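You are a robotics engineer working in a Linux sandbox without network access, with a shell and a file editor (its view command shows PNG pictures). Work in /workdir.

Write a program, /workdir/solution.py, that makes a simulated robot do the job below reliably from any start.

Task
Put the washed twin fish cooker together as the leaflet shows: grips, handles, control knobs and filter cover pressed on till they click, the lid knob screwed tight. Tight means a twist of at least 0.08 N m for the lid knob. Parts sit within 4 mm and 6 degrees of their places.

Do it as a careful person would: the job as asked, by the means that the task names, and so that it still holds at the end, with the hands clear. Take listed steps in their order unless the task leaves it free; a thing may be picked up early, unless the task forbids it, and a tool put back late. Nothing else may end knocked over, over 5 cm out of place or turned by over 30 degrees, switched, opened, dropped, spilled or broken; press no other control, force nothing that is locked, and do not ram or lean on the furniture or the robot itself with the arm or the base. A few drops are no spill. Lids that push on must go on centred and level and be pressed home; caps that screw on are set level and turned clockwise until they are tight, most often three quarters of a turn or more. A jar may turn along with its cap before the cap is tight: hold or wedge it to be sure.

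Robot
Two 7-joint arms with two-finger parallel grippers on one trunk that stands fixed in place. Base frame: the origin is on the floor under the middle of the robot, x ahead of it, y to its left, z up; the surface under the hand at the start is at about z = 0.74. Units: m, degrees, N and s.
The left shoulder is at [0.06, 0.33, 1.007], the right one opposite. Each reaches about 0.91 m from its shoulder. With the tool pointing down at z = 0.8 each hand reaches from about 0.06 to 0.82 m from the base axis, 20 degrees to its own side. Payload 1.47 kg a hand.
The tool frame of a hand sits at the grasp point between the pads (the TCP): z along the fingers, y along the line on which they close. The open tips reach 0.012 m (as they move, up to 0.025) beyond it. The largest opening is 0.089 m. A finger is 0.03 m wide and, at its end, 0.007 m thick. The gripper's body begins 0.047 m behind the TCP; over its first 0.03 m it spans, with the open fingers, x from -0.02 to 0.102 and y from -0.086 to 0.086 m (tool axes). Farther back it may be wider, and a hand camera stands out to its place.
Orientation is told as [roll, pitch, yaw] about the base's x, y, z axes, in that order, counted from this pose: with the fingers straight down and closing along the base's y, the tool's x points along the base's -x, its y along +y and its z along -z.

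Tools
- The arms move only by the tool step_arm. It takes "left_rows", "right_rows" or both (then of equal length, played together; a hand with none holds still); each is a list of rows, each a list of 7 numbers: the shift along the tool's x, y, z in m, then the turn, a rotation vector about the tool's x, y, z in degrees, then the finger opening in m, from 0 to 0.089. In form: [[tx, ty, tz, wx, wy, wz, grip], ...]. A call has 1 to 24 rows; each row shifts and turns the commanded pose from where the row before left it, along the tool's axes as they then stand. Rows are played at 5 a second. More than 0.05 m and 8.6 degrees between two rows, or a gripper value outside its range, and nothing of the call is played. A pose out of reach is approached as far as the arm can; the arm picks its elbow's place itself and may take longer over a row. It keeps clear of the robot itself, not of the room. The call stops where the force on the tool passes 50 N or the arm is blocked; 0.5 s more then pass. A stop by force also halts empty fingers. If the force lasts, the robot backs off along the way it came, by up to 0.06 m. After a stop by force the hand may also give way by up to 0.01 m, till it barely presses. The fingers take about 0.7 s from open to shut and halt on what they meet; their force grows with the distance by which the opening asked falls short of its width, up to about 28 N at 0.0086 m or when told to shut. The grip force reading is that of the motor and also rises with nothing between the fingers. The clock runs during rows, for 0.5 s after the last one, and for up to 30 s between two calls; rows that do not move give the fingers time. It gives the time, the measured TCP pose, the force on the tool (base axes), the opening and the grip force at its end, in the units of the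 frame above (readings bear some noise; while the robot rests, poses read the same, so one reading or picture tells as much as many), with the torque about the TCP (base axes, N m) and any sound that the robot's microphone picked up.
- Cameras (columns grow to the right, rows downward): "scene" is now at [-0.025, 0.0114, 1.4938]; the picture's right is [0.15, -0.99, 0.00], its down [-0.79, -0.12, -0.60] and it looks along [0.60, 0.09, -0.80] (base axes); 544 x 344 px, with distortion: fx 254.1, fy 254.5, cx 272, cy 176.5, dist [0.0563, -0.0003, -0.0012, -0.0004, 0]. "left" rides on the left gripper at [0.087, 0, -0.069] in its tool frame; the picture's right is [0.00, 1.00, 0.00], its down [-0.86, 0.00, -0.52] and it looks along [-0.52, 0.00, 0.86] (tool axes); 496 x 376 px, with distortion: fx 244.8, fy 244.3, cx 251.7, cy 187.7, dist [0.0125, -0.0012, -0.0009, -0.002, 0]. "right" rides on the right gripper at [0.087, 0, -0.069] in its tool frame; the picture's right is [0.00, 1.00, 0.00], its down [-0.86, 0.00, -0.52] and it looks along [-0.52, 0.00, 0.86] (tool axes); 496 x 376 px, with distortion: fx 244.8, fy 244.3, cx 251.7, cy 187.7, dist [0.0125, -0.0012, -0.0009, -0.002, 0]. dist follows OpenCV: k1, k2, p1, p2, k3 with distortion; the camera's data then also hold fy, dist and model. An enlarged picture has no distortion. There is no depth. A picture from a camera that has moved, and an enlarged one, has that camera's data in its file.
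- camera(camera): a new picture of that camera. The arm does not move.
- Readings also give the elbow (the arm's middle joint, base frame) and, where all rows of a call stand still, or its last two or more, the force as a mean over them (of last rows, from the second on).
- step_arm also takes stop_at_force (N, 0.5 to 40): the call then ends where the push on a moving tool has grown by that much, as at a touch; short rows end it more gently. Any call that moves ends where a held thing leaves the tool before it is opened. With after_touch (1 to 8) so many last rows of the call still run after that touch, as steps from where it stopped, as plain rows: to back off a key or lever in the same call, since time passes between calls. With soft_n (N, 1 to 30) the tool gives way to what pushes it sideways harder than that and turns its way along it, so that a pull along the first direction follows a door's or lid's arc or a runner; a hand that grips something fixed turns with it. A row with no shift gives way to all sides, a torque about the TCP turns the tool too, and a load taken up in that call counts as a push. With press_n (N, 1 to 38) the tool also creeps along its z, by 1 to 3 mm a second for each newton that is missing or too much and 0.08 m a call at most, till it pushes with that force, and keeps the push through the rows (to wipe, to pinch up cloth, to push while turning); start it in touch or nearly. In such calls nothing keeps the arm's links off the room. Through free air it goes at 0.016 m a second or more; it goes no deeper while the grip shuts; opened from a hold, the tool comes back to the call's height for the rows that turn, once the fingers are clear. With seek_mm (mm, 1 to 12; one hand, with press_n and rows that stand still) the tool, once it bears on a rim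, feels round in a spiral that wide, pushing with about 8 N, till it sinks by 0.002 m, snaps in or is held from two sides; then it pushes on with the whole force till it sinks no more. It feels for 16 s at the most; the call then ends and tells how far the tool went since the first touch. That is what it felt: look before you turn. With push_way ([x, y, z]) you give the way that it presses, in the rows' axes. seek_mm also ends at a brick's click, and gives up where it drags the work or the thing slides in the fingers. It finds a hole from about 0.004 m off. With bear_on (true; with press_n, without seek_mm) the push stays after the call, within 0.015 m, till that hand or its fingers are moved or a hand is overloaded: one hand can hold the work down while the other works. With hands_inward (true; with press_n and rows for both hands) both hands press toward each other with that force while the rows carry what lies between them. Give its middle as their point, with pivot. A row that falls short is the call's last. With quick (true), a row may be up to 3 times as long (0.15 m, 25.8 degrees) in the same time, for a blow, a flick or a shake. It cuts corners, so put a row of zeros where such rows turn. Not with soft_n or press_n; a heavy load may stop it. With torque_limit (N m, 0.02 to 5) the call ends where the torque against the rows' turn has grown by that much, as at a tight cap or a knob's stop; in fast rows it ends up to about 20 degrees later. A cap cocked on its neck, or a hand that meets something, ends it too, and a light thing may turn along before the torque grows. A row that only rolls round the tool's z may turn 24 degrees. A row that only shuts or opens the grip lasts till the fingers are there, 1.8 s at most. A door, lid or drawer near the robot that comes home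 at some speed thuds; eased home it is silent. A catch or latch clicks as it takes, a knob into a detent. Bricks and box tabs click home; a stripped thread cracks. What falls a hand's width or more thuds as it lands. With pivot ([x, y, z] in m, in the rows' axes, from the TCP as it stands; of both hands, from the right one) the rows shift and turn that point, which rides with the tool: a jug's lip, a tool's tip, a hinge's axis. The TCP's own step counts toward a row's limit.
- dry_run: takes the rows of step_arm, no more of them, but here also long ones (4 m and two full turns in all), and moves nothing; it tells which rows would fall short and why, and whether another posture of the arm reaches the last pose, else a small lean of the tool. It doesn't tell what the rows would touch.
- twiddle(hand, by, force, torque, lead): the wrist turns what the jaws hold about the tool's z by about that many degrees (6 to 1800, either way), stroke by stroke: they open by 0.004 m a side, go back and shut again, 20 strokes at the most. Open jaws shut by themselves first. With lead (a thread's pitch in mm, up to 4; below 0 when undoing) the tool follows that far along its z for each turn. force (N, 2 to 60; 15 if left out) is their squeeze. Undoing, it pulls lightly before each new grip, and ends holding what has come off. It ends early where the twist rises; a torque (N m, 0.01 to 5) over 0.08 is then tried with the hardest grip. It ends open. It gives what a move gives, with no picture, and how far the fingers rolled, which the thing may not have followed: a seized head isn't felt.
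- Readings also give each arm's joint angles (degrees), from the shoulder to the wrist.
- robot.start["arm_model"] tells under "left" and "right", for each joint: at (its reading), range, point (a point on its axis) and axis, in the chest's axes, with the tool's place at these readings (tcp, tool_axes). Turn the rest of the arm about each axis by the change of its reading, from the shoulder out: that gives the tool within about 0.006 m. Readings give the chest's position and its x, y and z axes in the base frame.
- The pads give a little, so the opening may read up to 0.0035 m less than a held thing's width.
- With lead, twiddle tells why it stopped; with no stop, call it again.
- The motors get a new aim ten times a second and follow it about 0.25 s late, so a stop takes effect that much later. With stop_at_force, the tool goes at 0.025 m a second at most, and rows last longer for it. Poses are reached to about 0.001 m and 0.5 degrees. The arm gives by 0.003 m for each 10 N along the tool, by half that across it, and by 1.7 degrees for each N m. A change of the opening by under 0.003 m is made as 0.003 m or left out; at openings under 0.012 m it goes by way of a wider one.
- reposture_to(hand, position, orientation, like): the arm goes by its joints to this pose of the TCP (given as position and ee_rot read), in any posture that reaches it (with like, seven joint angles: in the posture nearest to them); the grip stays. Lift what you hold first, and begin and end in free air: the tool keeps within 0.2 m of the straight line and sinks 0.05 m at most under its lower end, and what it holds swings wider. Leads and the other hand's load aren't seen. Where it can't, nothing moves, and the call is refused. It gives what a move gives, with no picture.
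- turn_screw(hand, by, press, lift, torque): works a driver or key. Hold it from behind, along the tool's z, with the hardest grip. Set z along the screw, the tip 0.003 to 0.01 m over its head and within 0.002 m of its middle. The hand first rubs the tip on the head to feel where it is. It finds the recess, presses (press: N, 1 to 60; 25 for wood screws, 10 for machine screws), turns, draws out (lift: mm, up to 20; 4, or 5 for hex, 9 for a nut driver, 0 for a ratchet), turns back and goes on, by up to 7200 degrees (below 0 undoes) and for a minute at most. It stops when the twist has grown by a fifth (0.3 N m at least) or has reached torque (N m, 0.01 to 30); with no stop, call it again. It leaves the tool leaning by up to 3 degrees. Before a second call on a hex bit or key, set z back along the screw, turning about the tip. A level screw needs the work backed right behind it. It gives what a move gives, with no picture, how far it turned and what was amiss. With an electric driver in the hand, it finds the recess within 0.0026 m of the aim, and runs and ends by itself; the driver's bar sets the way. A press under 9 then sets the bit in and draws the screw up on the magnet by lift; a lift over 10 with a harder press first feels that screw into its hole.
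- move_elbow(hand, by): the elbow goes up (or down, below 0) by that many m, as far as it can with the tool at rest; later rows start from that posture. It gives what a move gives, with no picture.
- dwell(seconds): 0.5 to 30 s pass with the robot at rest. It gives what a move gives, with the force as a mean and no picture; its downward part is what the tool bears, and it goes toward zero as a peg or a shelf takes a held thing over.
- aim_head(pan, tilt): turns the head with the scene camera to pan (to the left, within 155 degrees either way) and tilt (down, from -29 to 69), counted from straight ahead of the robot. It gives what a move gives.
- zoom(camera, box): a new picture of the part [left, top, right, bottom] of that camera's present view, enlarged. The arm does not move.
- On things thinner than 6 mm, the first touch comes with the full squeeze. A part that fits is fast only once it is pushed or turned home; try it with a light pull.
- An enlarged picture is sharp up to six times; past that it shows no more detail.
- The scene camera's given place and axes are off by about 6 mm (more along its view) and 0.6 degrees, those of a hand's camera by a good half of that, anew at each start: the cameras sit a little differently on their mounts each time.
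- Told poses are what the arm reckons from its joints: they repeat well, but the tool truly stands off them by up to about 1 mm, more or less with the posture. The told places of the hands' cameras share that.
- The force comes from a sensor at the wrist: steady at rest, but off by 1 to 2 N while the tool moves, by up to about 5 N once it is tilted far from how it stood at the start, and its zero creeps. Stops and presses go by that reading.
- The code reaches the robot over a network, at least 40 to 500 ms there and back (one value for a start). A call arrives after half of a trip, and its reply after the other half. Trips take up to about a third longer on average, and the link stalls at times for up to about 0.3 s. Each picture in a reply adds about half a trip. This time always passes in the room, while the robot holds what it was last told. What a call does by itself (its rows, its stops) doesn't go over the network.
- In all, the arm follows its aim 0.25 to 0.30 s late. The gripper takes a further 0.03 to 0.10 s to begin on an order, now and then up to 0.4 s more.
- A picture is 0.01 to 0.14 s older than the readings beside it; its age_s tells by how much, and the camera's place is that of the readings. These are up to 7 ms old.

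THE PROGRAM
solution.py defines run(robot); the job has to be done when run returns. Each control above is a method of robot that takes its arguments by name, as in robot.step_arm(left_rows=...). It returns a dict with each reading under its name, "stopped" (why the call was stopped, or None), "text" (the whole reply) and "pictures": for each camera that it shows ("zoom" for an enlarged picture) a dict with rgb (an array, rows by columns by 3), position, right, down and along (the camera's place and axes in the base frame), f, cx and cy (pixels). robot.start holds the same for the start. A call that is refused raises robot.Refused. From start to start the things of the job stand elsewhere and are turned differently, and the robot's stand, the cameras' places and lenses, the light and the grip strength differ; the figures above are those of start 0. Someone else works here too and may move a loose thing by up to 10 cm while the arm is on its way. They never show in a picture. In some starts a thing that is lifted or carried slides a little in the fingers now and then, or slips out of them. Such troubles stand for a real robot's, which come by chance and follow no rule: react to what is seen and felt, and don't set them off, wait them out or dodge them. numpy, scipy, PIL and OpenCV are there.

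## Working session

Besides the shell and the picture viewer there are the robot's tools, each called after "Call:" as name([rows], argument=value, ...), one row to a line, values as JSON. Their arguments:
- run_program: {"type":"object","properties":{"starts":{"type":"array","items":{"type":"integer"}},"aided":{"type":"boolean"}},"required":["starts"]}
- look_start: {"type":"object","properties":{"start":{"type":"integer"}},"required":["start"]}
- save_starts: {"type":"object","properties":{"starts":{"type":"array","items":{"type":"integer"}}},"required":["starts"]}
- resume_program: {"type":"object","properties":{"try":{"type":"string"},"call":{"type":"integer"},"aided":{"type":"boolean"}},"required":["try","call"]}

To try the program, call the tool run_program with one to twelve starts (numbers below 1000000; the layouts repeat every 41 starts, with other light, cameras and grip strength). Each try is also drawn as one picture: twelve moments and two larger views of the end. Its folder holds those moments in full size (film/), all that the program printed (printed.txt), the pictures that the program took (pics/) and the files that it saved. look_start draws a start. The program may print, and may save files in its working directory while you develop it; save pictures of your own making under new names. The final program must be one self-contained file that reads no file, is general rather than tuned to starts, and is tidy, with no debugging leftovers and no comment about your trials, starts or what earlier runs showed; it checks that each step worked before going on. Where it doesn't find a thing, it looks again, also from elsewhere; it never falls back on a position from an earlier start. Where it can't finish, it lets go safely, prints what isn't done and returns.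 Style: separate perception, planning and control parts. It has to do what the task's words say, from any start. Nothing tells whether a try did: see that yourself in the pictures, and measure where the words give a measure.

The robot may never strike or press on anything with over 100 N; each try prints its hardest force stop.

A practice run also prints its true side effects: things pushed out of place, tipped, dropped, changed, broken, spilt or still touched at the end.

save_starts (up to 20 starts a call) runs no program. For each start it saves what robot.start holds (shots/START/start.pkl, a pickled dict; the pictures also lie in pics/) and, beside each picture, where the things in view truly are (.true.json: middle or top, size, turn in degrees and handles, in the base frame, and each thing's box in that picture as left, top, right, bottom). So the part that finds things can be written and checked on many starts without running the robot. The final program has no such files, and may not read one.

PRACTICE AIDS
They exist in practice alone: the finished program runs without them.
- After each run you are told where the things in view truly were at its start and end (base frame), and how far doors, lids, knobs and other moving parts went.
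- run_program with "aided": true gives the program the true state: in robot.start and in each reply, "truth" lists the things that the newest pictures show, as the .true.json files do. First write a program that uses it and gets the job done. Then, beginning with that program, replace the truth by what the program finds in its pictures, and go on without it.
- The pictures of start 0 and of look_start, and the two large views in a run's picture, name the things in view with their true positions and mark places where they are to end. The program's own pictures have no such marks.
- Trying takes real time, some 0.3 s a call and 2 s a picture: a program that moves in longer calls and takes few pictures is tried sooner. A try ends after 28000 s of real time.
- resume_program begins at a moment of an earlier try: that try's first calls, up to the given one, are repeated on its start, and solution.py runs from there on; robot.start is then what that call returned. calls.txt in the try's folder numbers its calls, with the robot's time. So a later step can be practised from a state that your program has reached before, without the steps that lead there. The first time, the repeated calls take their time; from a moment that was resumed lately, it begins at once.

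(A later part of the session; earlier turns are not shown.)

View /workdir/runs/045_start30/film.png

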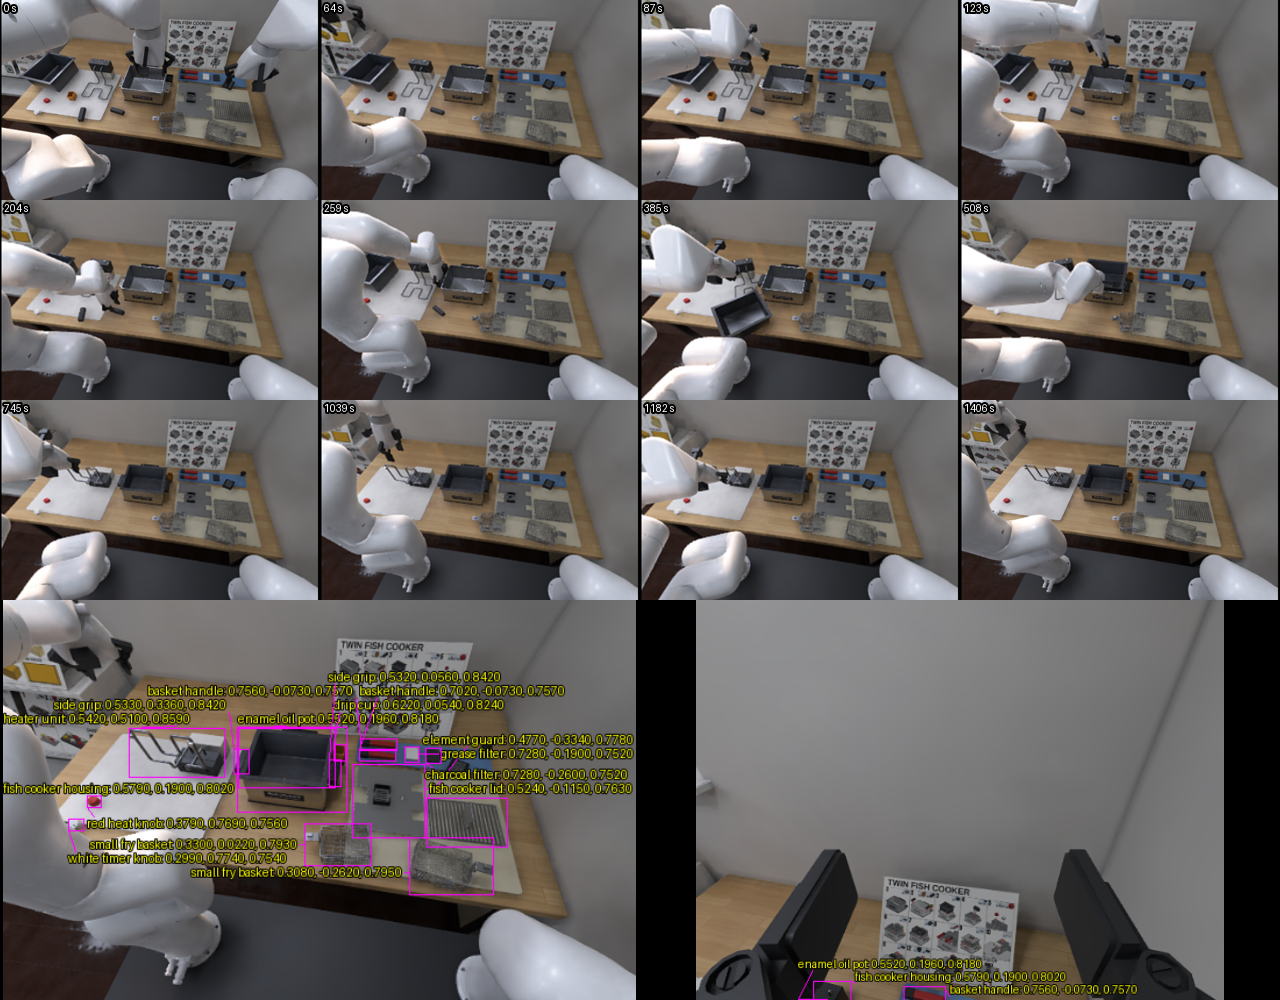

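```bash
cd /workdir; ls; wc -l src/*
```

```text
__pycache__
ba.py
build.py
dev.py
devhooks.py
devlib.py
devshapes.py
dimfit.py
lab.py
lg.sh
montage.py
old
ortho.py
pics
rect.py
runs
shots
shw.py
solution.py
src
start0
tmp
   164 src/a_geometry.py
   111 src/b_shape.py
   483 src/c_parts.py
   300 src/d_vision.py
   465 src/e_search.py
   162 src/f_arm.py
   558 src/g_plan.py
   177 src/h_control.py
   680 src/i_job.py
  3100 total
```

```bash
cd /workdir; cat src/i_job.py
```

```text
# ======================================================================================
# The job
# ======================================================================================


class Crew:
    """The two hands, what is known of the room, and moves along planned routes."""

    def __init__(self, robot):
        self.link, self.scene = Link(robot), Scene()
        self.left = Hand(self.link, "left", (0, 15, -15), (0.41, 0.29, 0.15), 20)
        self.right = Hand(self.link, "right", (30, 44, 17), (0.44, 0.09, 0.55), 90)
        self.planner = Planner(self.scene, [self.left, self.right])

    def route(self, hand, goal):
        router = self.planner.router(hand)
        ways = ([router.skimming] if hand.load and not hand.load.kind.stand else []) + [router.route, router.detour]
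        legs = next(filter(None, (way(hand.joints, hand.pose, goal) for way in ways)), None)
        if not legs:
            raise Setback(f"the {hand.side} hand has no safe route")
        return legs

    def go(self, hand, goal):
        hand.travel(self.route(hand, goal))

    def try_to_reach(self, hand, goal, room):
        """Goes to a pose if there is that much room around it and a plain route to it. Tells whether it did."""
        router = self.planner.router(hand)
        legs = router.clearance(goal, room + 0.01)[0] > room and router.route(hand.joints, hand.pose, goal)
        if legs:
            hand.travel(legs)
        return bool(legs)

    def carry(self, hand, goal):
        """Takes a load to the goal, and feels its way down."""
        *before, descent = self.route(hand, goal)
        hand.travel(before)
        if hand.follow(descent.tools, GENTLE, stop_at_force=6):
            raise Setback(f"the {hand.load.kind.name} met something on its way down")

    def park(self, hand):
        """Takes a hand home. One that is hemmed in feels its way up first."""
        if alike(hand.pose, hand.home, 0.01, 5):
            return
        try:
            self.go(hand, hand.home)
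        except Setback:
            hand.move(raised(hand.pose, 0.1), GENTLE, stop_at_force=4)
            self.go(hand, hand.home)

    def make_way_for(self, hand):
        self.park(self.planner.other(hand))


class Lookout:
    """Takes the cameras to where they can see, and keeps the scene up to date.

    The guard can't be seen under the lid. If both baskets slide there, it counts as jolted along with them.
    """

    EYES = {"right": [(0.70, -0.04), (0.68, -0.30), (0.42, -0.26)],
            "left": [(0.42, 0.04), (0.62, 0.25), (0.38, 0.50), (0.60, 0.64), (0.44, 0.78)]}
    EYE_HEIGHT, JOLT = 1.19, 2.8 * MM
    AREA = (0.1, -0.65), (1.0, 1.05)

    def __init__(self, crew):
        self.crew, self.scene = crew, crew.scene
        self.hunts, self.lost, self.jolted = collections.Counter(), set(), False

    def head_view(self, picture=None):
        picture = picture or self.crew.link.picture("scene")
        return View(picture, Camera(picture, np.eye(4)), np.eye(4))

    def find_table(self):
        views = [self.head_view(self.crew.link.readings["pictures"]["scene"])]
        for pan in (0, -20, 20, 0):
            if self.scene.find_table(views):
                return
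            self.crew.link.call("aim_head", pan=pan, tilt=50)
            views.append(self.head_view())
        raise Setback("the table can't be made out")

    def put_eye(self, hand, eye):
        """Takes the hand's camera to a point or near it, looking down. Tells whether it can get there.

        Where the point is too near the shoulder, the camera looks back from farther out.
        """
        aside, out = np.array([0, -np.sign(eye[1]), 0]), -hand.inward(eye)
        for shift, rise, lean in ((0, 0, 28), (0.05 * aside, 0, 28), (0, 0.06, 28), (0.1 * aside, 0, 28), (0.04 * aside, 0.12, 28),
                                  (0.16 * aside, 0, 28), (0.09 * out, 0.06, 10), (0.16 * out, 0.06, 0)):
            point = eye + shift + min(rise, max(self.EYE_HEIGHT - eye[2], 0)) * UP
            tool = hand.arm.facing_out(point, lean)
            if self.crew.try_to_reach(hand, shifted(tool, point - apply(tool, hand.camera.pose[:3, 3])), 0.03):
                return True
        return False

    def view_from(self, hand, eye, points):
        """A whole view straight down from a point and one that is enlarged to the points, if the camera can get there."""
        return [hand.look(), hand.look(points)] if self.put_eye(hand, eye) else []

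    def sweep(self, shift=(0, 0, 0)):
        """Views of the whole table."""
        views = []
        for hand in (self.crew.right, self.crew.left):
            self.crew.make_way_for(hand)
            for eye in np.array([(*place, self.EYE_HEIGHT) for place in self.EYES[hand.side]]) + shift:
                views += self.view_from(hand, eye, [(eye[0] + x, eye[1], TABLE_TOP) for x in (-0.19, 0.19)])
        return views

    def survey(self):
        """Finds everything on the table and calibrates the hands' cameras on it."""
        scene, views = self.scene, []
        self.find_table()
        for shift, least in (((0, 0, 0), 0.41), ((-0.05, 0.06, -0.06), 0.35), ((0.04, 0.1, -0.04), Scene.SHOWS)):
            views += self.sweep(shift)
            for hand in self.crew.planner.hands:
                calibrate_on_fingers(hand.camera, [view for view in views if view.camera is hand.camera and view.whole])
            for view in views:
                view.place()
            scene.survey_table([view for view in views if view.whole])
            scene.find(PARTS, views, *self.AREA, 3 * MM, least)
            if all(len(scene.all(kind)) == kind.count for kind in PARTS):
                break
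        if not scene.all(HOUSING):
            raise Setback("the housing can't be found")
        overview = [view for view in views if view.whole] + [self.head_view()]
        scene.find([WIDE_MAT, NARROW_MAT], overview, (0, -0.8), (1.1, 1.2), 5 * MM, 0.1)
        scene.find([LEAFLET], overview, (0.55, -0.8), (1.3, 1.2), 5 * MM, 0.1)
        scene.fixtures = [thing for thing in scene.fixtures if thing.kind is not UNSEEN]
        self.calibrate(views)
        for stand in scene.all(STAND):
            stand.attach(None)

    def calibrate(self, views):
        """Adds views of the housing from all round, and fits the cameras along with the parts."""
        scene, hand, housing = self.scene, self.crew.left, self.scene.all(HOUSING)[0]
        for spin in (-120, -40, 40, 120):
            self.crew.go(hand, hand.arm.facing_out(housing.pose[:3, 3] + 0.26 * UP, 8, spin))
            views.append(hand.look())
        scene.calibrate(views)
        scene.survey_table([view for view in views if view.whole])

    def check_on(self, hand, thing):
        """Looks for a thing from where the hand is, and hunts for it if it doesn't show well there.

        Some things show poorly from there, so less is asked after each hunt.
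        """
        hunts, views = self.hunts[thing], [hand.look(), hand.look(thing.corners)]
        askew = hunts and tilt_of(thing.pose) > 5
        score = self.scene.confirm(thing, views) if askew else self.scene.refind(thing, views, 0.12)
        if score < (Scene.LIKELY / hunts if hunts else Scene.SURE):
            self.hunt(thing)
        elif hunts and not askew:
            self.scene.tell_twins(thing, views)

    def nearest_hand(self, thing):
        """The hand that is best placed to look at a thing, with the other one out of its way."""
        hand = min(self.crew.planner.hands,
                   key=lambda hand: np.linalg.norm(thing.middle - hand.arm.shoulder) + 0.2 * (hand is self.crew.right))
        self.crew.make_way_for(hand)
        return hand

    def look_round(self, thing, radius):
        """Looks for a thing within a radius from three sides. Returns how well it matches, or None without a view."""
        hand, middle, views = self.nearest_hand(thing), thing.middle, []
        points = np.vstack([thing.corners + (*shift, 0) for shift in circle(radius / 2, count=4)])
        over = middle + (0.2 + 0.6 * radius + np.ptp(thing.boxes) / 3) * UP + 0.03 * hand.inward(middle)
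        for shift in circle(0.07, count=3):
            views += self.view_from(hand, over + (*shift, 0), points)
        return self.scene.refind(thing, views, radius, thing.kind is not HOUSING) if views else None

    def inspect(self, thing):
        """Looks at the sides of a fallen thing, for the mark that tells which way up it lies."""
        hand, views = self.nearest_hand(thing), []
        hand.grip(WIDEST)
        for spin in (-135, -45, 45, 135):
            for back, lean in ((0.08, 0), (0.08, 20), (0.16, 10)):
                tool = hand.arm.facing_out(thing.middle, lean, spin) @ pose((0, 0, -back))
                if self.crew.try_to_reach(hand, tool, 0.02):
                    views.append(hand.look(thing.corners))
                    break
        self.scene.tell_twins(thing, views)

    def hunt(self, thing):
        """Finds a thing that may have fallen or been moved: near where it was, else anywhere on the table."""
        self.hunts[thing] += 1
        self.lost.add(thing)
        score = self.look_round(thing, 0.16) or 0.0
        if score < Scene.SURE:
            score = self.scene.refind(thing, self.sweep(), 0.6, thing.kind is not HOUSING)
        close_score = self.look_round(thing, 0.03)
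        if (score if close_score is None else close_score) < Scene.LIKELY:
            raise Setback(f"the {thing.kind.name} can't be found")
        self.lost.discard(thing)
        if thing.kind.mark:
            self.inspect(thing)

    def oversee(self, hand, thing):
        """Measures the cooker from above, with what lies loose in it and the given part. Returns the views."""
        cooker, views = thing.stack[0], []
        parts = [part for part in self.scene.parts if part.borne_by([cooker])]
        points = np.vstack([part.corners for part in parts])
        over = np.r_[(points.min(0) + points.max(0))[:2] / 2, TABLE_TOP + 0.42]
        inward = hand.inward(over)
        for back, aside in ((0.04, 0.06), (0.15, -0.06)):
            if self.put_eye(hand, over + back * inward + aside * np.cross(UP, inward)):
                views.append(hand.look(points))
                if thing is not cooker and thing.kind not in BULKY:
                    views.append(hand.look(thing.corners))
        if not self.scene.gauge(cooker, views):
            self.hunt(cooker)
            views = self.view_from(hand, np.r_[cooker.middle[:2], over[2]] + 0.08 * inward, thing.corners)
        covered = any(part.kind in LIDS for part in parts)
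        baskets = {part: part.offset for part in parts if part.kind is BASKET}
        for part in sorted(parts, key=lambda part: len(part.stack)):
            if part in thing.stack[1:] or (part.kind in FLOATING and not (covered and part.kind is GUARD)):
                self.scene.gauge(part, views)
        if covered:
            slide = np.mean([(basket.offset - before)[:2, 3] for basket, before in baskets.items()], 0)
            self.jolted |= np.linalg.norm(slide) > self.JOLT
        return views

    def peer_at(self, guard):
        """Measures the guard under the baskets, from over the gaps before and behind them."""
        hand, views = self.crew.left, []
        for y in (-0.06, 0.06):
            if self.put_eye(hand, apply(guard.base.pose, (0, y, 0.36))):
                views.append(hand.look(guard.corners))
        if self.scene.gauge(guard, views):
            self.scene.scan(guard, views)


class Fitter:
    """Takes the parts to their seats and fastens them."""

    SAG, KNOB_PERCH, THREAD_TURNS, THREAD_PITCH = 2, 1.6 * MM, 2.75, 1.0
    STRADDLE, SQUEEZED = 40 * MM, 47 * MM
    PROBES = np.vstack([np.zeros((2, 2)), circle(1.4, count=6)[[0, 3, 1, 4, 2, 5]]]) * MM

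    def __init__(self, crew, lookout):
        self.crew, self.lookout, self.scene, self.planner = crew, lookout, crew.scene, crew.planner
        self.mounted, self.clicked_on, self.fallback = [], [], None
        self.doubted, self.unseated = set(), set()

    def mount(self, step):
        """Does one step of the leaflet, with whichever of the like parts is nearest and gives least trouble."""
        base = [thing for thing in self.scene.all(HOUSING) + self.mounted if thing.kind is step.base][step.which]
        troubles = {thing: 0 for thing in self.scene.all(step.part) if thing not in self.mounted}
        if not troubles:
            raise Setback(f"the {step.part.name} can't be found")
        if step.part in LIDS:
            self.touch_up(self.right_guard)
        moves, shoulder = 0, self.crew.left.arm.shoulder
        while not any(thing in self.mounted for thing in troubles):
            thing = min(troubles, key=lambda thing: np.linalg.norm(thing.middle - shoulder) + troubles[thing] // 2)
            if moves > 9:
                raise Setback(f"the {thing.kind.name} doesn't get to its seat")
            try:
                moves += self.advance(thing, step, base, moves < 2)
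            except Setback:
                troubles[thing] += 1
                self.recover()
                if sum(troubles.values()) > 7:
                    raise
                self.look_again(thing, base)
        self.touch_up(self.true_up)

    def touch_up(self, correction):
        """Makes a correction that the job can go on without."""
        try:
            correction()
        except Setback:
            self.recover()

    def lift_lid(self):
        """Takes the finished lid off the pot, as one part from now on, and lays it on the table."""
        hand, lid = self.crew.left, next(part for part in self.mounted if part.kind in LIDS)
        pot, seat = lid.base, lid.due
        self.scene.parts = [part for part in self.scene.parts if part.base is not lid]
        self.mounted, self.clicked_on = ([part for part in parts if not part.borne_by([lid])]
                                         for parts in (self.mounted, self.clicked_on))
        lid.kind, lid.seat = FINISHED_LID, None
        lid.attach(None)
        for _ in range(4):
            try:
                picks = self.planner.picks(hand, lid, grasps_of(lid.kind))
                plan = self.planner.standing(hand, lid, picks, LID_BACK_ON, self.planner.seatings(lid, LID_BACK_ON, seat))
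                if plan and self.take(plan, lid):
                    self.put_down(plan, lid)
            except Setback:
                self.recover()
                self.look_again(lid, pot)
            if gap(lid.pose, seat)[0] > 0.2:
                break
        self.lookout.oversee(hand, pot)

    def advance(self, thing, step, base, choosy):
        """Makes one transfer, unless the thing isn't where the plan has it. Returns how much of a move that was."""
        seat = base.pose @ pose(np.array(step.seat) * MM)
        leeway = 0 if thing in self.unseated else 12 * MM
        place = raised(thing.kind.turned_like(thing.pose, seat), -np.clip(thing.pose[2, 3] - seat[2, 3], 0, leeway))
< truncated lines 304-370 >
...least - 4 * MM, least / 2) < plan.hand.width < plan.grasp.width + 3 * MM

    def take(self, plan, thing):
        """Grips the thing. False if it isn't where the plan has it."""
        hand, planned = plan.hand, thing.pose
        hover = plan.grasp.hold @ pose((0, 0, -Planner.HOVER))
        self.crew.make_way_for(hand)
        if hand.pose[2, 3] > 0.95:
            hand.grip(plan.opening)
        self.crew.go(hand, planned @ hover)
        hand.grip(plan.opening)
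        self.lookout.check_on(hand, thing)
        if not (alike(thing.pose, planned, 5 * MM, 8) and alike(hand.pose, planned @ hover, 0.01, 5)):
            return False
        hand.move(thing.pose @ hover)
        self.close_on(plan, thing)
        self.fallback = Transfer(hand, plan.grasp, plan.opening, thing.pose)
        self.unseated.discard(thing)
        if plan.grasp.pinch.slant:
            thing.pose = thing.pose @ about_flange(plan.grasp, self.SAG)
            hand.gripped = thing.offset
        return True

    def close_on(self, plan, thing):
        hand, goal = plan.hand, thing.pose @ plan.grasp.hold
        hand.move(goal, GENTLE, stop_at_force=6)
        if alike(hand.pose, goal, 3 * MM, 3):
            hand.grip(0)
            if self.holds(plan):
                return hand.hold(thing)
            hand.grip(plan.opening)
        thing.failed.append(plan.grasp.hold)
        raise Setback(f"the fingers missed the {thing.kind.name}")

    def check_load(self, plan, *views):
        """Checks that the hand still holds its load, and measures how it sits in the fingers."""
        if not self.holds(plan):
            raise Setback(f"the {plan.hand.load.kind.name} has slipped")
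        self.scene.gauge_load(plan.hand, views)

    def release(self, plan, thing, base=None):
        hand = plan.hand
        hand.grip(min(plan.opening, plan.grasp.width + 8 * MM))
        hand.hold(None)
        thing.attach(base)
        hand.back_off(Planner.HOVER)

    def put_down(self, plan, thing):
        hand = plan.hand
        self.crew.carry(hand, raised(plan.place, 0.02) @ inverse(thing.offset))
        self.check_load(plan, hand.look(thing.corners))
        hand.move(raised(plan.place, 0.012) @ inverse(thing.offset), GENTLE, stop_at_force=5)
        if not hand.move(raised(hand.pose, -0.025), CREEP, stop_at_force=4):
            raise Setback(f"nothing bears the {thing.kind.name}")
        self.release(plan, thing)
        thing.pose = pose((*thing.pose[:2, 3], plan.place[2, 3]), plan.place[:3, :3])
        self.scene.let_fall(thing)
        thing.failed.clear()

    def pass_on(self, plan, thing, step, seat):
        """Passes the thing to the other hand. Returns that hand's transfer."""
        giver, taker, take = plan.hand, self.planner.other(plan.hand), plan.taken_by
        taking = Transfer(taker, take, take.width + 0.012, plan.place)
        self.crew.go(giver, plan.place @ inverse(thing.offset))
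        self.check_load(plan, giver.look(thing.corners))
        taker.grip(taking.opening)
        for back in (0.1, Planner.HOVER):
            self.crew.go(taker, thing.pose @ take.hold @ pose((0, 0, -back)))
            view = taker.look(thing.corners)
            view.blockers.append((gripper_boxes(giver.width), giver.pose))
            fit({thing: doubt_at_pads(thing.pose, thing.pose @ take.hold, take.width, (2, 2, 0.2), (1, 1, 2))},
                [view], self.scene.parts, WIDE)
        taker.move(thing.pose @ take.hold @ pose((0, 0, -Planner.HOVER)))
        self.close_on(taking, thing)
        giver.grip(plan.grasp.width + 0.012)
        giver.hold(None)
        giver.back_off(0.1)
        self.crew.park(giver)
        picks = [(0, take, taking.opening)]
        onward = (self.planner.standing(taker, thing, picks, step, self.planner.seatings(thing, step, seat))
                  or self.planner.staging(taker, thing, picks, np.eye(4), grasps_of(thing.kind)))
        if not onward:
            raise Setback(f"there is no room to stand the {thing.kind.name}")
        self.fallback = onward
        return onward

    def install(self, plan, thing, step, base):
        self.crew.link.clicked = False
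        self.bring(plan, thing, step, base)
        (self.sink if plan.grasp.pinch.slant else self.land)(plan, thing, step, base)
        if thing.kind.pointer:
            self.point(plan.hand, thing, base.pose @ thing.seat)
        if step.joint == SCREWS:
            self.screw(plan, thing)
        for force in (24, 28):
            if step.joint == CLICKS and not self.crew.link.clicked:
                plan.hand.press(force)
        self.release(plan, thing, base)
        if step.joint == CLICKS and not self.crew.link.clicked:
            self.push_home(plan, thing, base)
        self.accept(thing, step)

    def aim(self, plan, thing, base, height):
        """Looks at the held thing and, unless that hides it, at its base.

        Returns the tool's pose that has the thing at a height over its seat, and whether the base is in doubt.
        """
        views, overseen = [plan.hand.look(np.vstack([base.corners, thing.corners]))], base.pose
        if thing.kind.pointer:
            views.append(plan.hand.look(thing.corners))
        self.check_load(plan, *views)
        missed = thing.kind not in BULKY and base.kind is not BASKET and not self.scene.gauge(base, views, False)
        seat, base.pose = base.pose @ thing.seat, overseen
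        return raised(seat, height) @ inverse(thing.offset), missed

    def glance(self, plan, thing, base):
        """Measures the base anew, from where the held thing is out of the way."""
        hand, views = plan.hand, []
        start = hand.pose
        for aside in (-0.028, 0.028):
            with contextlib.suppress(Setback):
                self.crew.go(hand, raised(start, 0.06) @ pose((0, aside, 0)))
                views.append(hand.look(base.corners))
                views[-1].blockers.append((thing.boxes, thing.pose))
        self.scene.gauge(base, views)
        self.crew.carry(hand, start)

    def bring(self, plan, thing, step, base):
        """Carries the thing to just over its seat."""
        hand, height = plan.hand, step.hover + step.drop * MM
        goal = raised(base.pose @ thing.seat, height) @ inverse(thing.offset)
        for _ in range(3):
            *before, descent = self.crew.route(hand, goal)
            hand.travel(before)
            planned, (goal, missed) = goal, self.aim(plan, thing, base, height)
            if missed and thing not in self.doubted:
                self.doubted.add(thing)
                raise Setback(f"the {base.kind.name} isn't where it was")
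            if alike(goal, planned, 0.01, 6):
                break
        path = goal @ inverse(planned) @ descent.tools
        hand.move(path[0])
        if hand.follow(path, GENTLE, stop_at_force=6):
            raise Setback(f"the {thing.kind.name} met something on its way in")

    def land(self, plan, thing, step, base):
        """Lines the thing up and lowers it into its seat. A floating base would follow a search, so it is probed."""
        hand, firm = plan.hand, base.kind not in FLOATING
        for number, probe in enumerate(self.PROBES[:4] if firm else self.PROBES):
            if number % 3 == 1 and thing.kind not in BULKY:
                self.glance(plan, thing, base)
            for _ in range(3):
                goal = shifted(self.aim(plan, thing, base, step.hover + step.drop * MM)[0], (*probe, 0))
                settled = alike(hand.pose, goal, 1.5 * MM, 1)
                hand.move(goal, GENTLE, stop_at_force=6)
                if settled:
                    break
            if self.lower(hand, thing, step, base, 4, firm):
                return
        raise Setback(f"the {thing.kind.name} doesn't go in")

    def sink(self, plan, thing, step, base):
        """Rolls a slanted pinch upright, with the thing partly in its base, and lowers it the rest of the way."""
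        hand, place = plan.hand, thing.pose
        holds = place @ rolled_holds(plan.grasp)
        hand.follow(holds, GENTLE)
        thing.pose = place
        if not any(self.lower(hand, thing, step, base, 7, True) for _ in range(3)):
            hand.follow(holds[::-1], GENTLE)
            thing.pose = place
            raise Setback(f"the {thing.kind.name} doesn't go in")

    def lower(self, hand, thing, step, base, force, search):
        """Lowers the thing till it bears. Unless it has passed the entry of its seat, lifts it again and says so."""
        def height():
            return thing.pose[2, 3] - (base.pose @ thing.seat)[2, 3]

        inside = (step.entry - max(2, 0.35 * (step.entry - step.drop))) * MM
        bears = hand.move(raised(hand.pose, -height() - 0.012), CREEP, stop_at_force=force)
        if search and height() > inside:
            hand.press(8, 0, seek_mm=5)
        if bears and -6 * MM < height() < inside:
            return True
        hand.move(raised(hand.pose, step.hover + step.drop * MM - height()), GENTLE)
        return False

    def point(self, hand, knob, seat):
        """Turns a knob that has landed on its shaft till it points as its seat does."""
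        for _ in range(3):
            knob.pose = flat(*knob.pose[:2, 3], seat[2, 3] + self.KNOB_PERCH, yaw_of(knob.pose))
            views = [hand.look(knob.corners)]
            fit({knob: doubt(1, 0.3, 0.1, 0.1)}, views, self.scene.parts, NARROW)
            turn_to_pointer(knob, views, self.scene.parts)
            error = yaw_of(inverse(knob.pose) @ seat)
            if not 1.5 < abs(error) < 20:
                break
            hand.move(about(knob.pose[:3, 3], turn(UP, error)) @ hand.pose, CREEP, stop_at_force=6)

    def true_up(self):
        """Shifts the parts that lie loose in the cooker to the middles of their seats, as far as they can be gripped."""
        for part in self.mounted:
            group = [part] + [thing for thing in self.clicked_on if thing.base is part]
            for slack in (1.8, 2.5, 2.8) if part.kind in FLOATING else ():
                if all(alike(thing.pose, thing.due, slack * MM, slack) for thing in group):
                    break
                way = None if self.laden(part) else self.planner.regrip(group)
                if way:
                    self.shift(part, *way)
                    self.lookout.oversee(self.crew.left, way[0])

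    def laden(self, part):
        """Whether a part that was set on later keeps this one from being shifted."""
        later = self.mounted[self.mounted.index(part) + 1:]
        return part.kind in (POT, GUARD) and any(thing.kind is BASKET for thing in later)

    def shift(self, part, thing, hold, opening):
        """Grips a thing that is the part or is fast on it, and slides it to where it is due."""
        hand = self.crew.left
        hand.grip(opening)
        self.crew.go(hand, thing.pose @ hold @ pose((0, 0, -Planner.HOVER)))
        if not hand.move(thing.pose @ hold, GENTLE, stop_at_force=5):
            hand.grip(0)
            before = hand.pose
            goal, lift = thing.due @ inverse(thing.pose) @ before, 0 if part.kind is POT else 2 * MM
            hand.follow([raised(before, lift), raised(goal, lift)], CREEP, stop_at_force=9)
            hand.move(goal, CREEP, stop_at_force=9)
            part.pose = hand.pose @ inverse(before) @ part.pose
            hand.grip(opening)
        hand.back_off(Planner.HOVER)

    def right_guard(self):
        """Checks the guard under the baskets. To shift it, the fingers press their inner walls against its handle."""
        guard, baskets = self.scene.all(GUARD)[0], self.scene.all(BASKET)
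        for _ in range(3):
            self.lookout.peer_at(guard)
            if alike(guard.pose, guard.due, 2.8 * MM, 2.8):
                break
            with self.scene.without(baskets):
                way = self.planner.regrip([guard])
            if not way:
                break
            before = guard.pose
            self.shift(guard, guard, way[1], self.STRADDLE)
            for basket in baskets:
                squeezed = inverse(before) @ basket.pose
                squeezed[0, 3] = np.sign(squeezed[0, 3]) * self.SQUEEZED
                basket.pose = guard.pose @ squeezed
            self.lookout.oversee(self.crew.left, guard.base)
            self.true_up()

    def push_home(self, plan, thing, base):
        """Presses a thing that sits on its seat with the fingertips, till it clicks."""
        hand, pinch = plan.hand, plan.grasp.pinch
        top = apply(base.pose @ thing.seat, (np.array(pinch.centre) + pinch.height / 2 * UP) * MM)
        tool = pose(top, hand.pose[:3, :3]) @ pose((0, 0, -tip_reach(0)))
        hand.grip(0)
        hand.move(raised(tool, 0.015))
        hand.move(raised(tool, -0.003), CREEP, stop_at_force=4)
        for force in (28, 36):
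            if not self.crew.link.clicked:
                hand.press(force)
        hand.move(raised(tool, Planner.HOVER))
        if not self.crew.link.clicked:
            thing.attach(None)
            raise Setback(f"the {thing.kind.name} doesn't click")

    def screw(self, plan, thing):
        """Turns the thing clockwise till it is tight. If that comes too soon, it has caught askew and is undone."""
        hand, total, tight = plan.hand, 0, False
        hand.press(4)
        for _ in range(4):
            if not tight:
                angle, tight = hand.twiddle(720, 0.13, self.THREAD_PITCH)
                total += angle
        if not (tight and total > self.THREAD_TURNS * 360):
            hand.twiddle(-min(total + 360, 1800), 0.5, -self.THREAD_PITCH)
            hand.grip(0)
            raise Setback(f"the {thing.kind.name} doesn't get tight on its seat")

    def accept(self, thing, step):
        """Checks that the thing that has been let go sits in its seat, and counts it as mounted."""
        thing.offset = thing.seat = pose(np.array(step.seat) * MM)
        views = self.lookout.oversee(self.crew.left, thing)
        if step.joint == RESTS and not self.scene.sits(thing, views, step.drop * MM):
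            thing.attach(None)
            self.unseated.add(thing)
            raise Setback(f"the {thing.kind.name} doesn't sit in its seat")
        self.mounted.append(thing)
        if step.joint == CLICKS:
            self.clicked_on.append(thing)


def run(robot):
    crew = Crew(robot)
    lookout = Lookout(crew)
    fitter = Fitter(crew, lookout)
    try:
        lookout.survey()
        for step in STEPS:
            fitter.mount(step)
        for _ in range(2):
            if lookout.jolted:
                lookout.jolted = False
                fitter.lift_lid()
                fitter.mount(LID_BACK_ON)
    except (Setback, robot.Refused) as trouble:
        fitter.recover()
        print(f"Stopped: {trouble}. Not mounted:", ", ".join(step.part.name for step in STEPS[len(fitter.mounted):]))
    for hand in (crew.left, crew.right):
        with contextlib.suppress(Setback):
            crew.park(hand)
```

```bash
cd /workdir; sed -n 300,374p src/i_job.py
```

```text
        """Makes one transfer, unless the thing isn't where the plan has it. Returns how much of a move that was."""
        seat = base.pose @ pose(np.array(step.seat) * MM)
        leeway = 0 if thing in self.unseated else 12 * MM
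        place = raised(thing.kind.turned_like(thing.pose, seat), -np.clip(thing.pose[2, 3] - seat[2, 3], 0, leeway))
        if step.joint == RESTS and alike(place, seat, 4 * MM, 5):
            thing.attach(base)
            self.accept(thing, step)
            return 1
        plan = self.planner.transfer(thing, step, seat, choosy)
        if isinstance(plan, Nudge):
            self.nudge(plan, thing)
            return 1
        thing.seat = inverse(base.pose) @ raised(plan.place, -step.drop * MM)
        if not self.take(plan, thing):
            return 0.3
        if plan.taken_by:
            plan = self.pass_on(plan, thing, step, seat)
        if plan.final:
            self.install(plan, thing, step, base)
        else:
            self.put_down(plan, thing)
        return 1

    def nudge(self, plan, thing):
        """Pushes a thing, no harder than it takes to slide it, and finds it anew."""
        if thing in self.lookout.lost:
            raise Setback(f"the {thing.kind.name} can't be found")
        hand = plan.hand
        self.crew.make_way_for(hand)
        hand.grip(0)
        self.crew.go(hand, raised(plan.start, Planner.HOVER))
        if not hand.move(plan.start, GENTLE, stop_at_force=3):
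            hand.move(plan.end, GENTLE, stop_at_force=9 if thing.kind in BULKY else 4)
            thing.pose = shifted(thing.pose, (hand.pose - plan.start)[:3, 3] * (0.8, 0.8, 0))
        hand.move(raised(hand.pose, Planner.HOVER))
        thing.failed.clear()
        self.lookout.hunt(thing)

    def recover(self):
        """Leaves both hands empty, with what they held back where it came from or else on what is below."""
        for hand in self.planner.hands:
            if hand.load and hand.clamps and hand is self.fallback.hand:
                with contextlib.suppress(Setback):
                    self.put_down(self.fallback, hand.load)
            if hand.load and hand.clamps:
                with contextlib.suppress(Setback):
                    hand.move(raised(hand.pose, TABLE_TOP - 0.02 - hand.load.bottom), GENTLE, stop_at_force=4)
            thing, opening = hand.load, hand.width + 0.008
            if thing and hand.clamps:
                opening = max(opening, self.fallback.opening)
            if thing or hand.clamps:
                hand.hold(None)
                hand.grip(opening)
            if thing:
                self.scene.let_fall(thing)

    def look_again(self, thing, base):
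        """Finds the cooker and a loose thing anew. A bulky one comes first, since it may lie on the cooker and hide it."""
        for sought in (thing, base) if thing.kind in BULKY else (base, thing):
            with contextlib.suppress(Setback):
                if sought is base:
                    self.crew.make_way_for(self.crew.left)
                    self.lookout.oversee(self.crew.left, base)
                elif thing.base is None:
                    self.lookout.hunt(thing)

    @staticmethod
    def holds(plan):
        """Whether the fingers are as far apart as the grasp is wide."""
        least = plan.grasp.pinch.width * MM
        return max(least - 4 * MM, least / 2) < plan.hand.width < plan.grasp.width + 3 * MM

    def take(self, plan, thing):
        """Grips the thing. False if it isn't where the plan has it."""
        hand, planned = plan.hand, thing.pose
```

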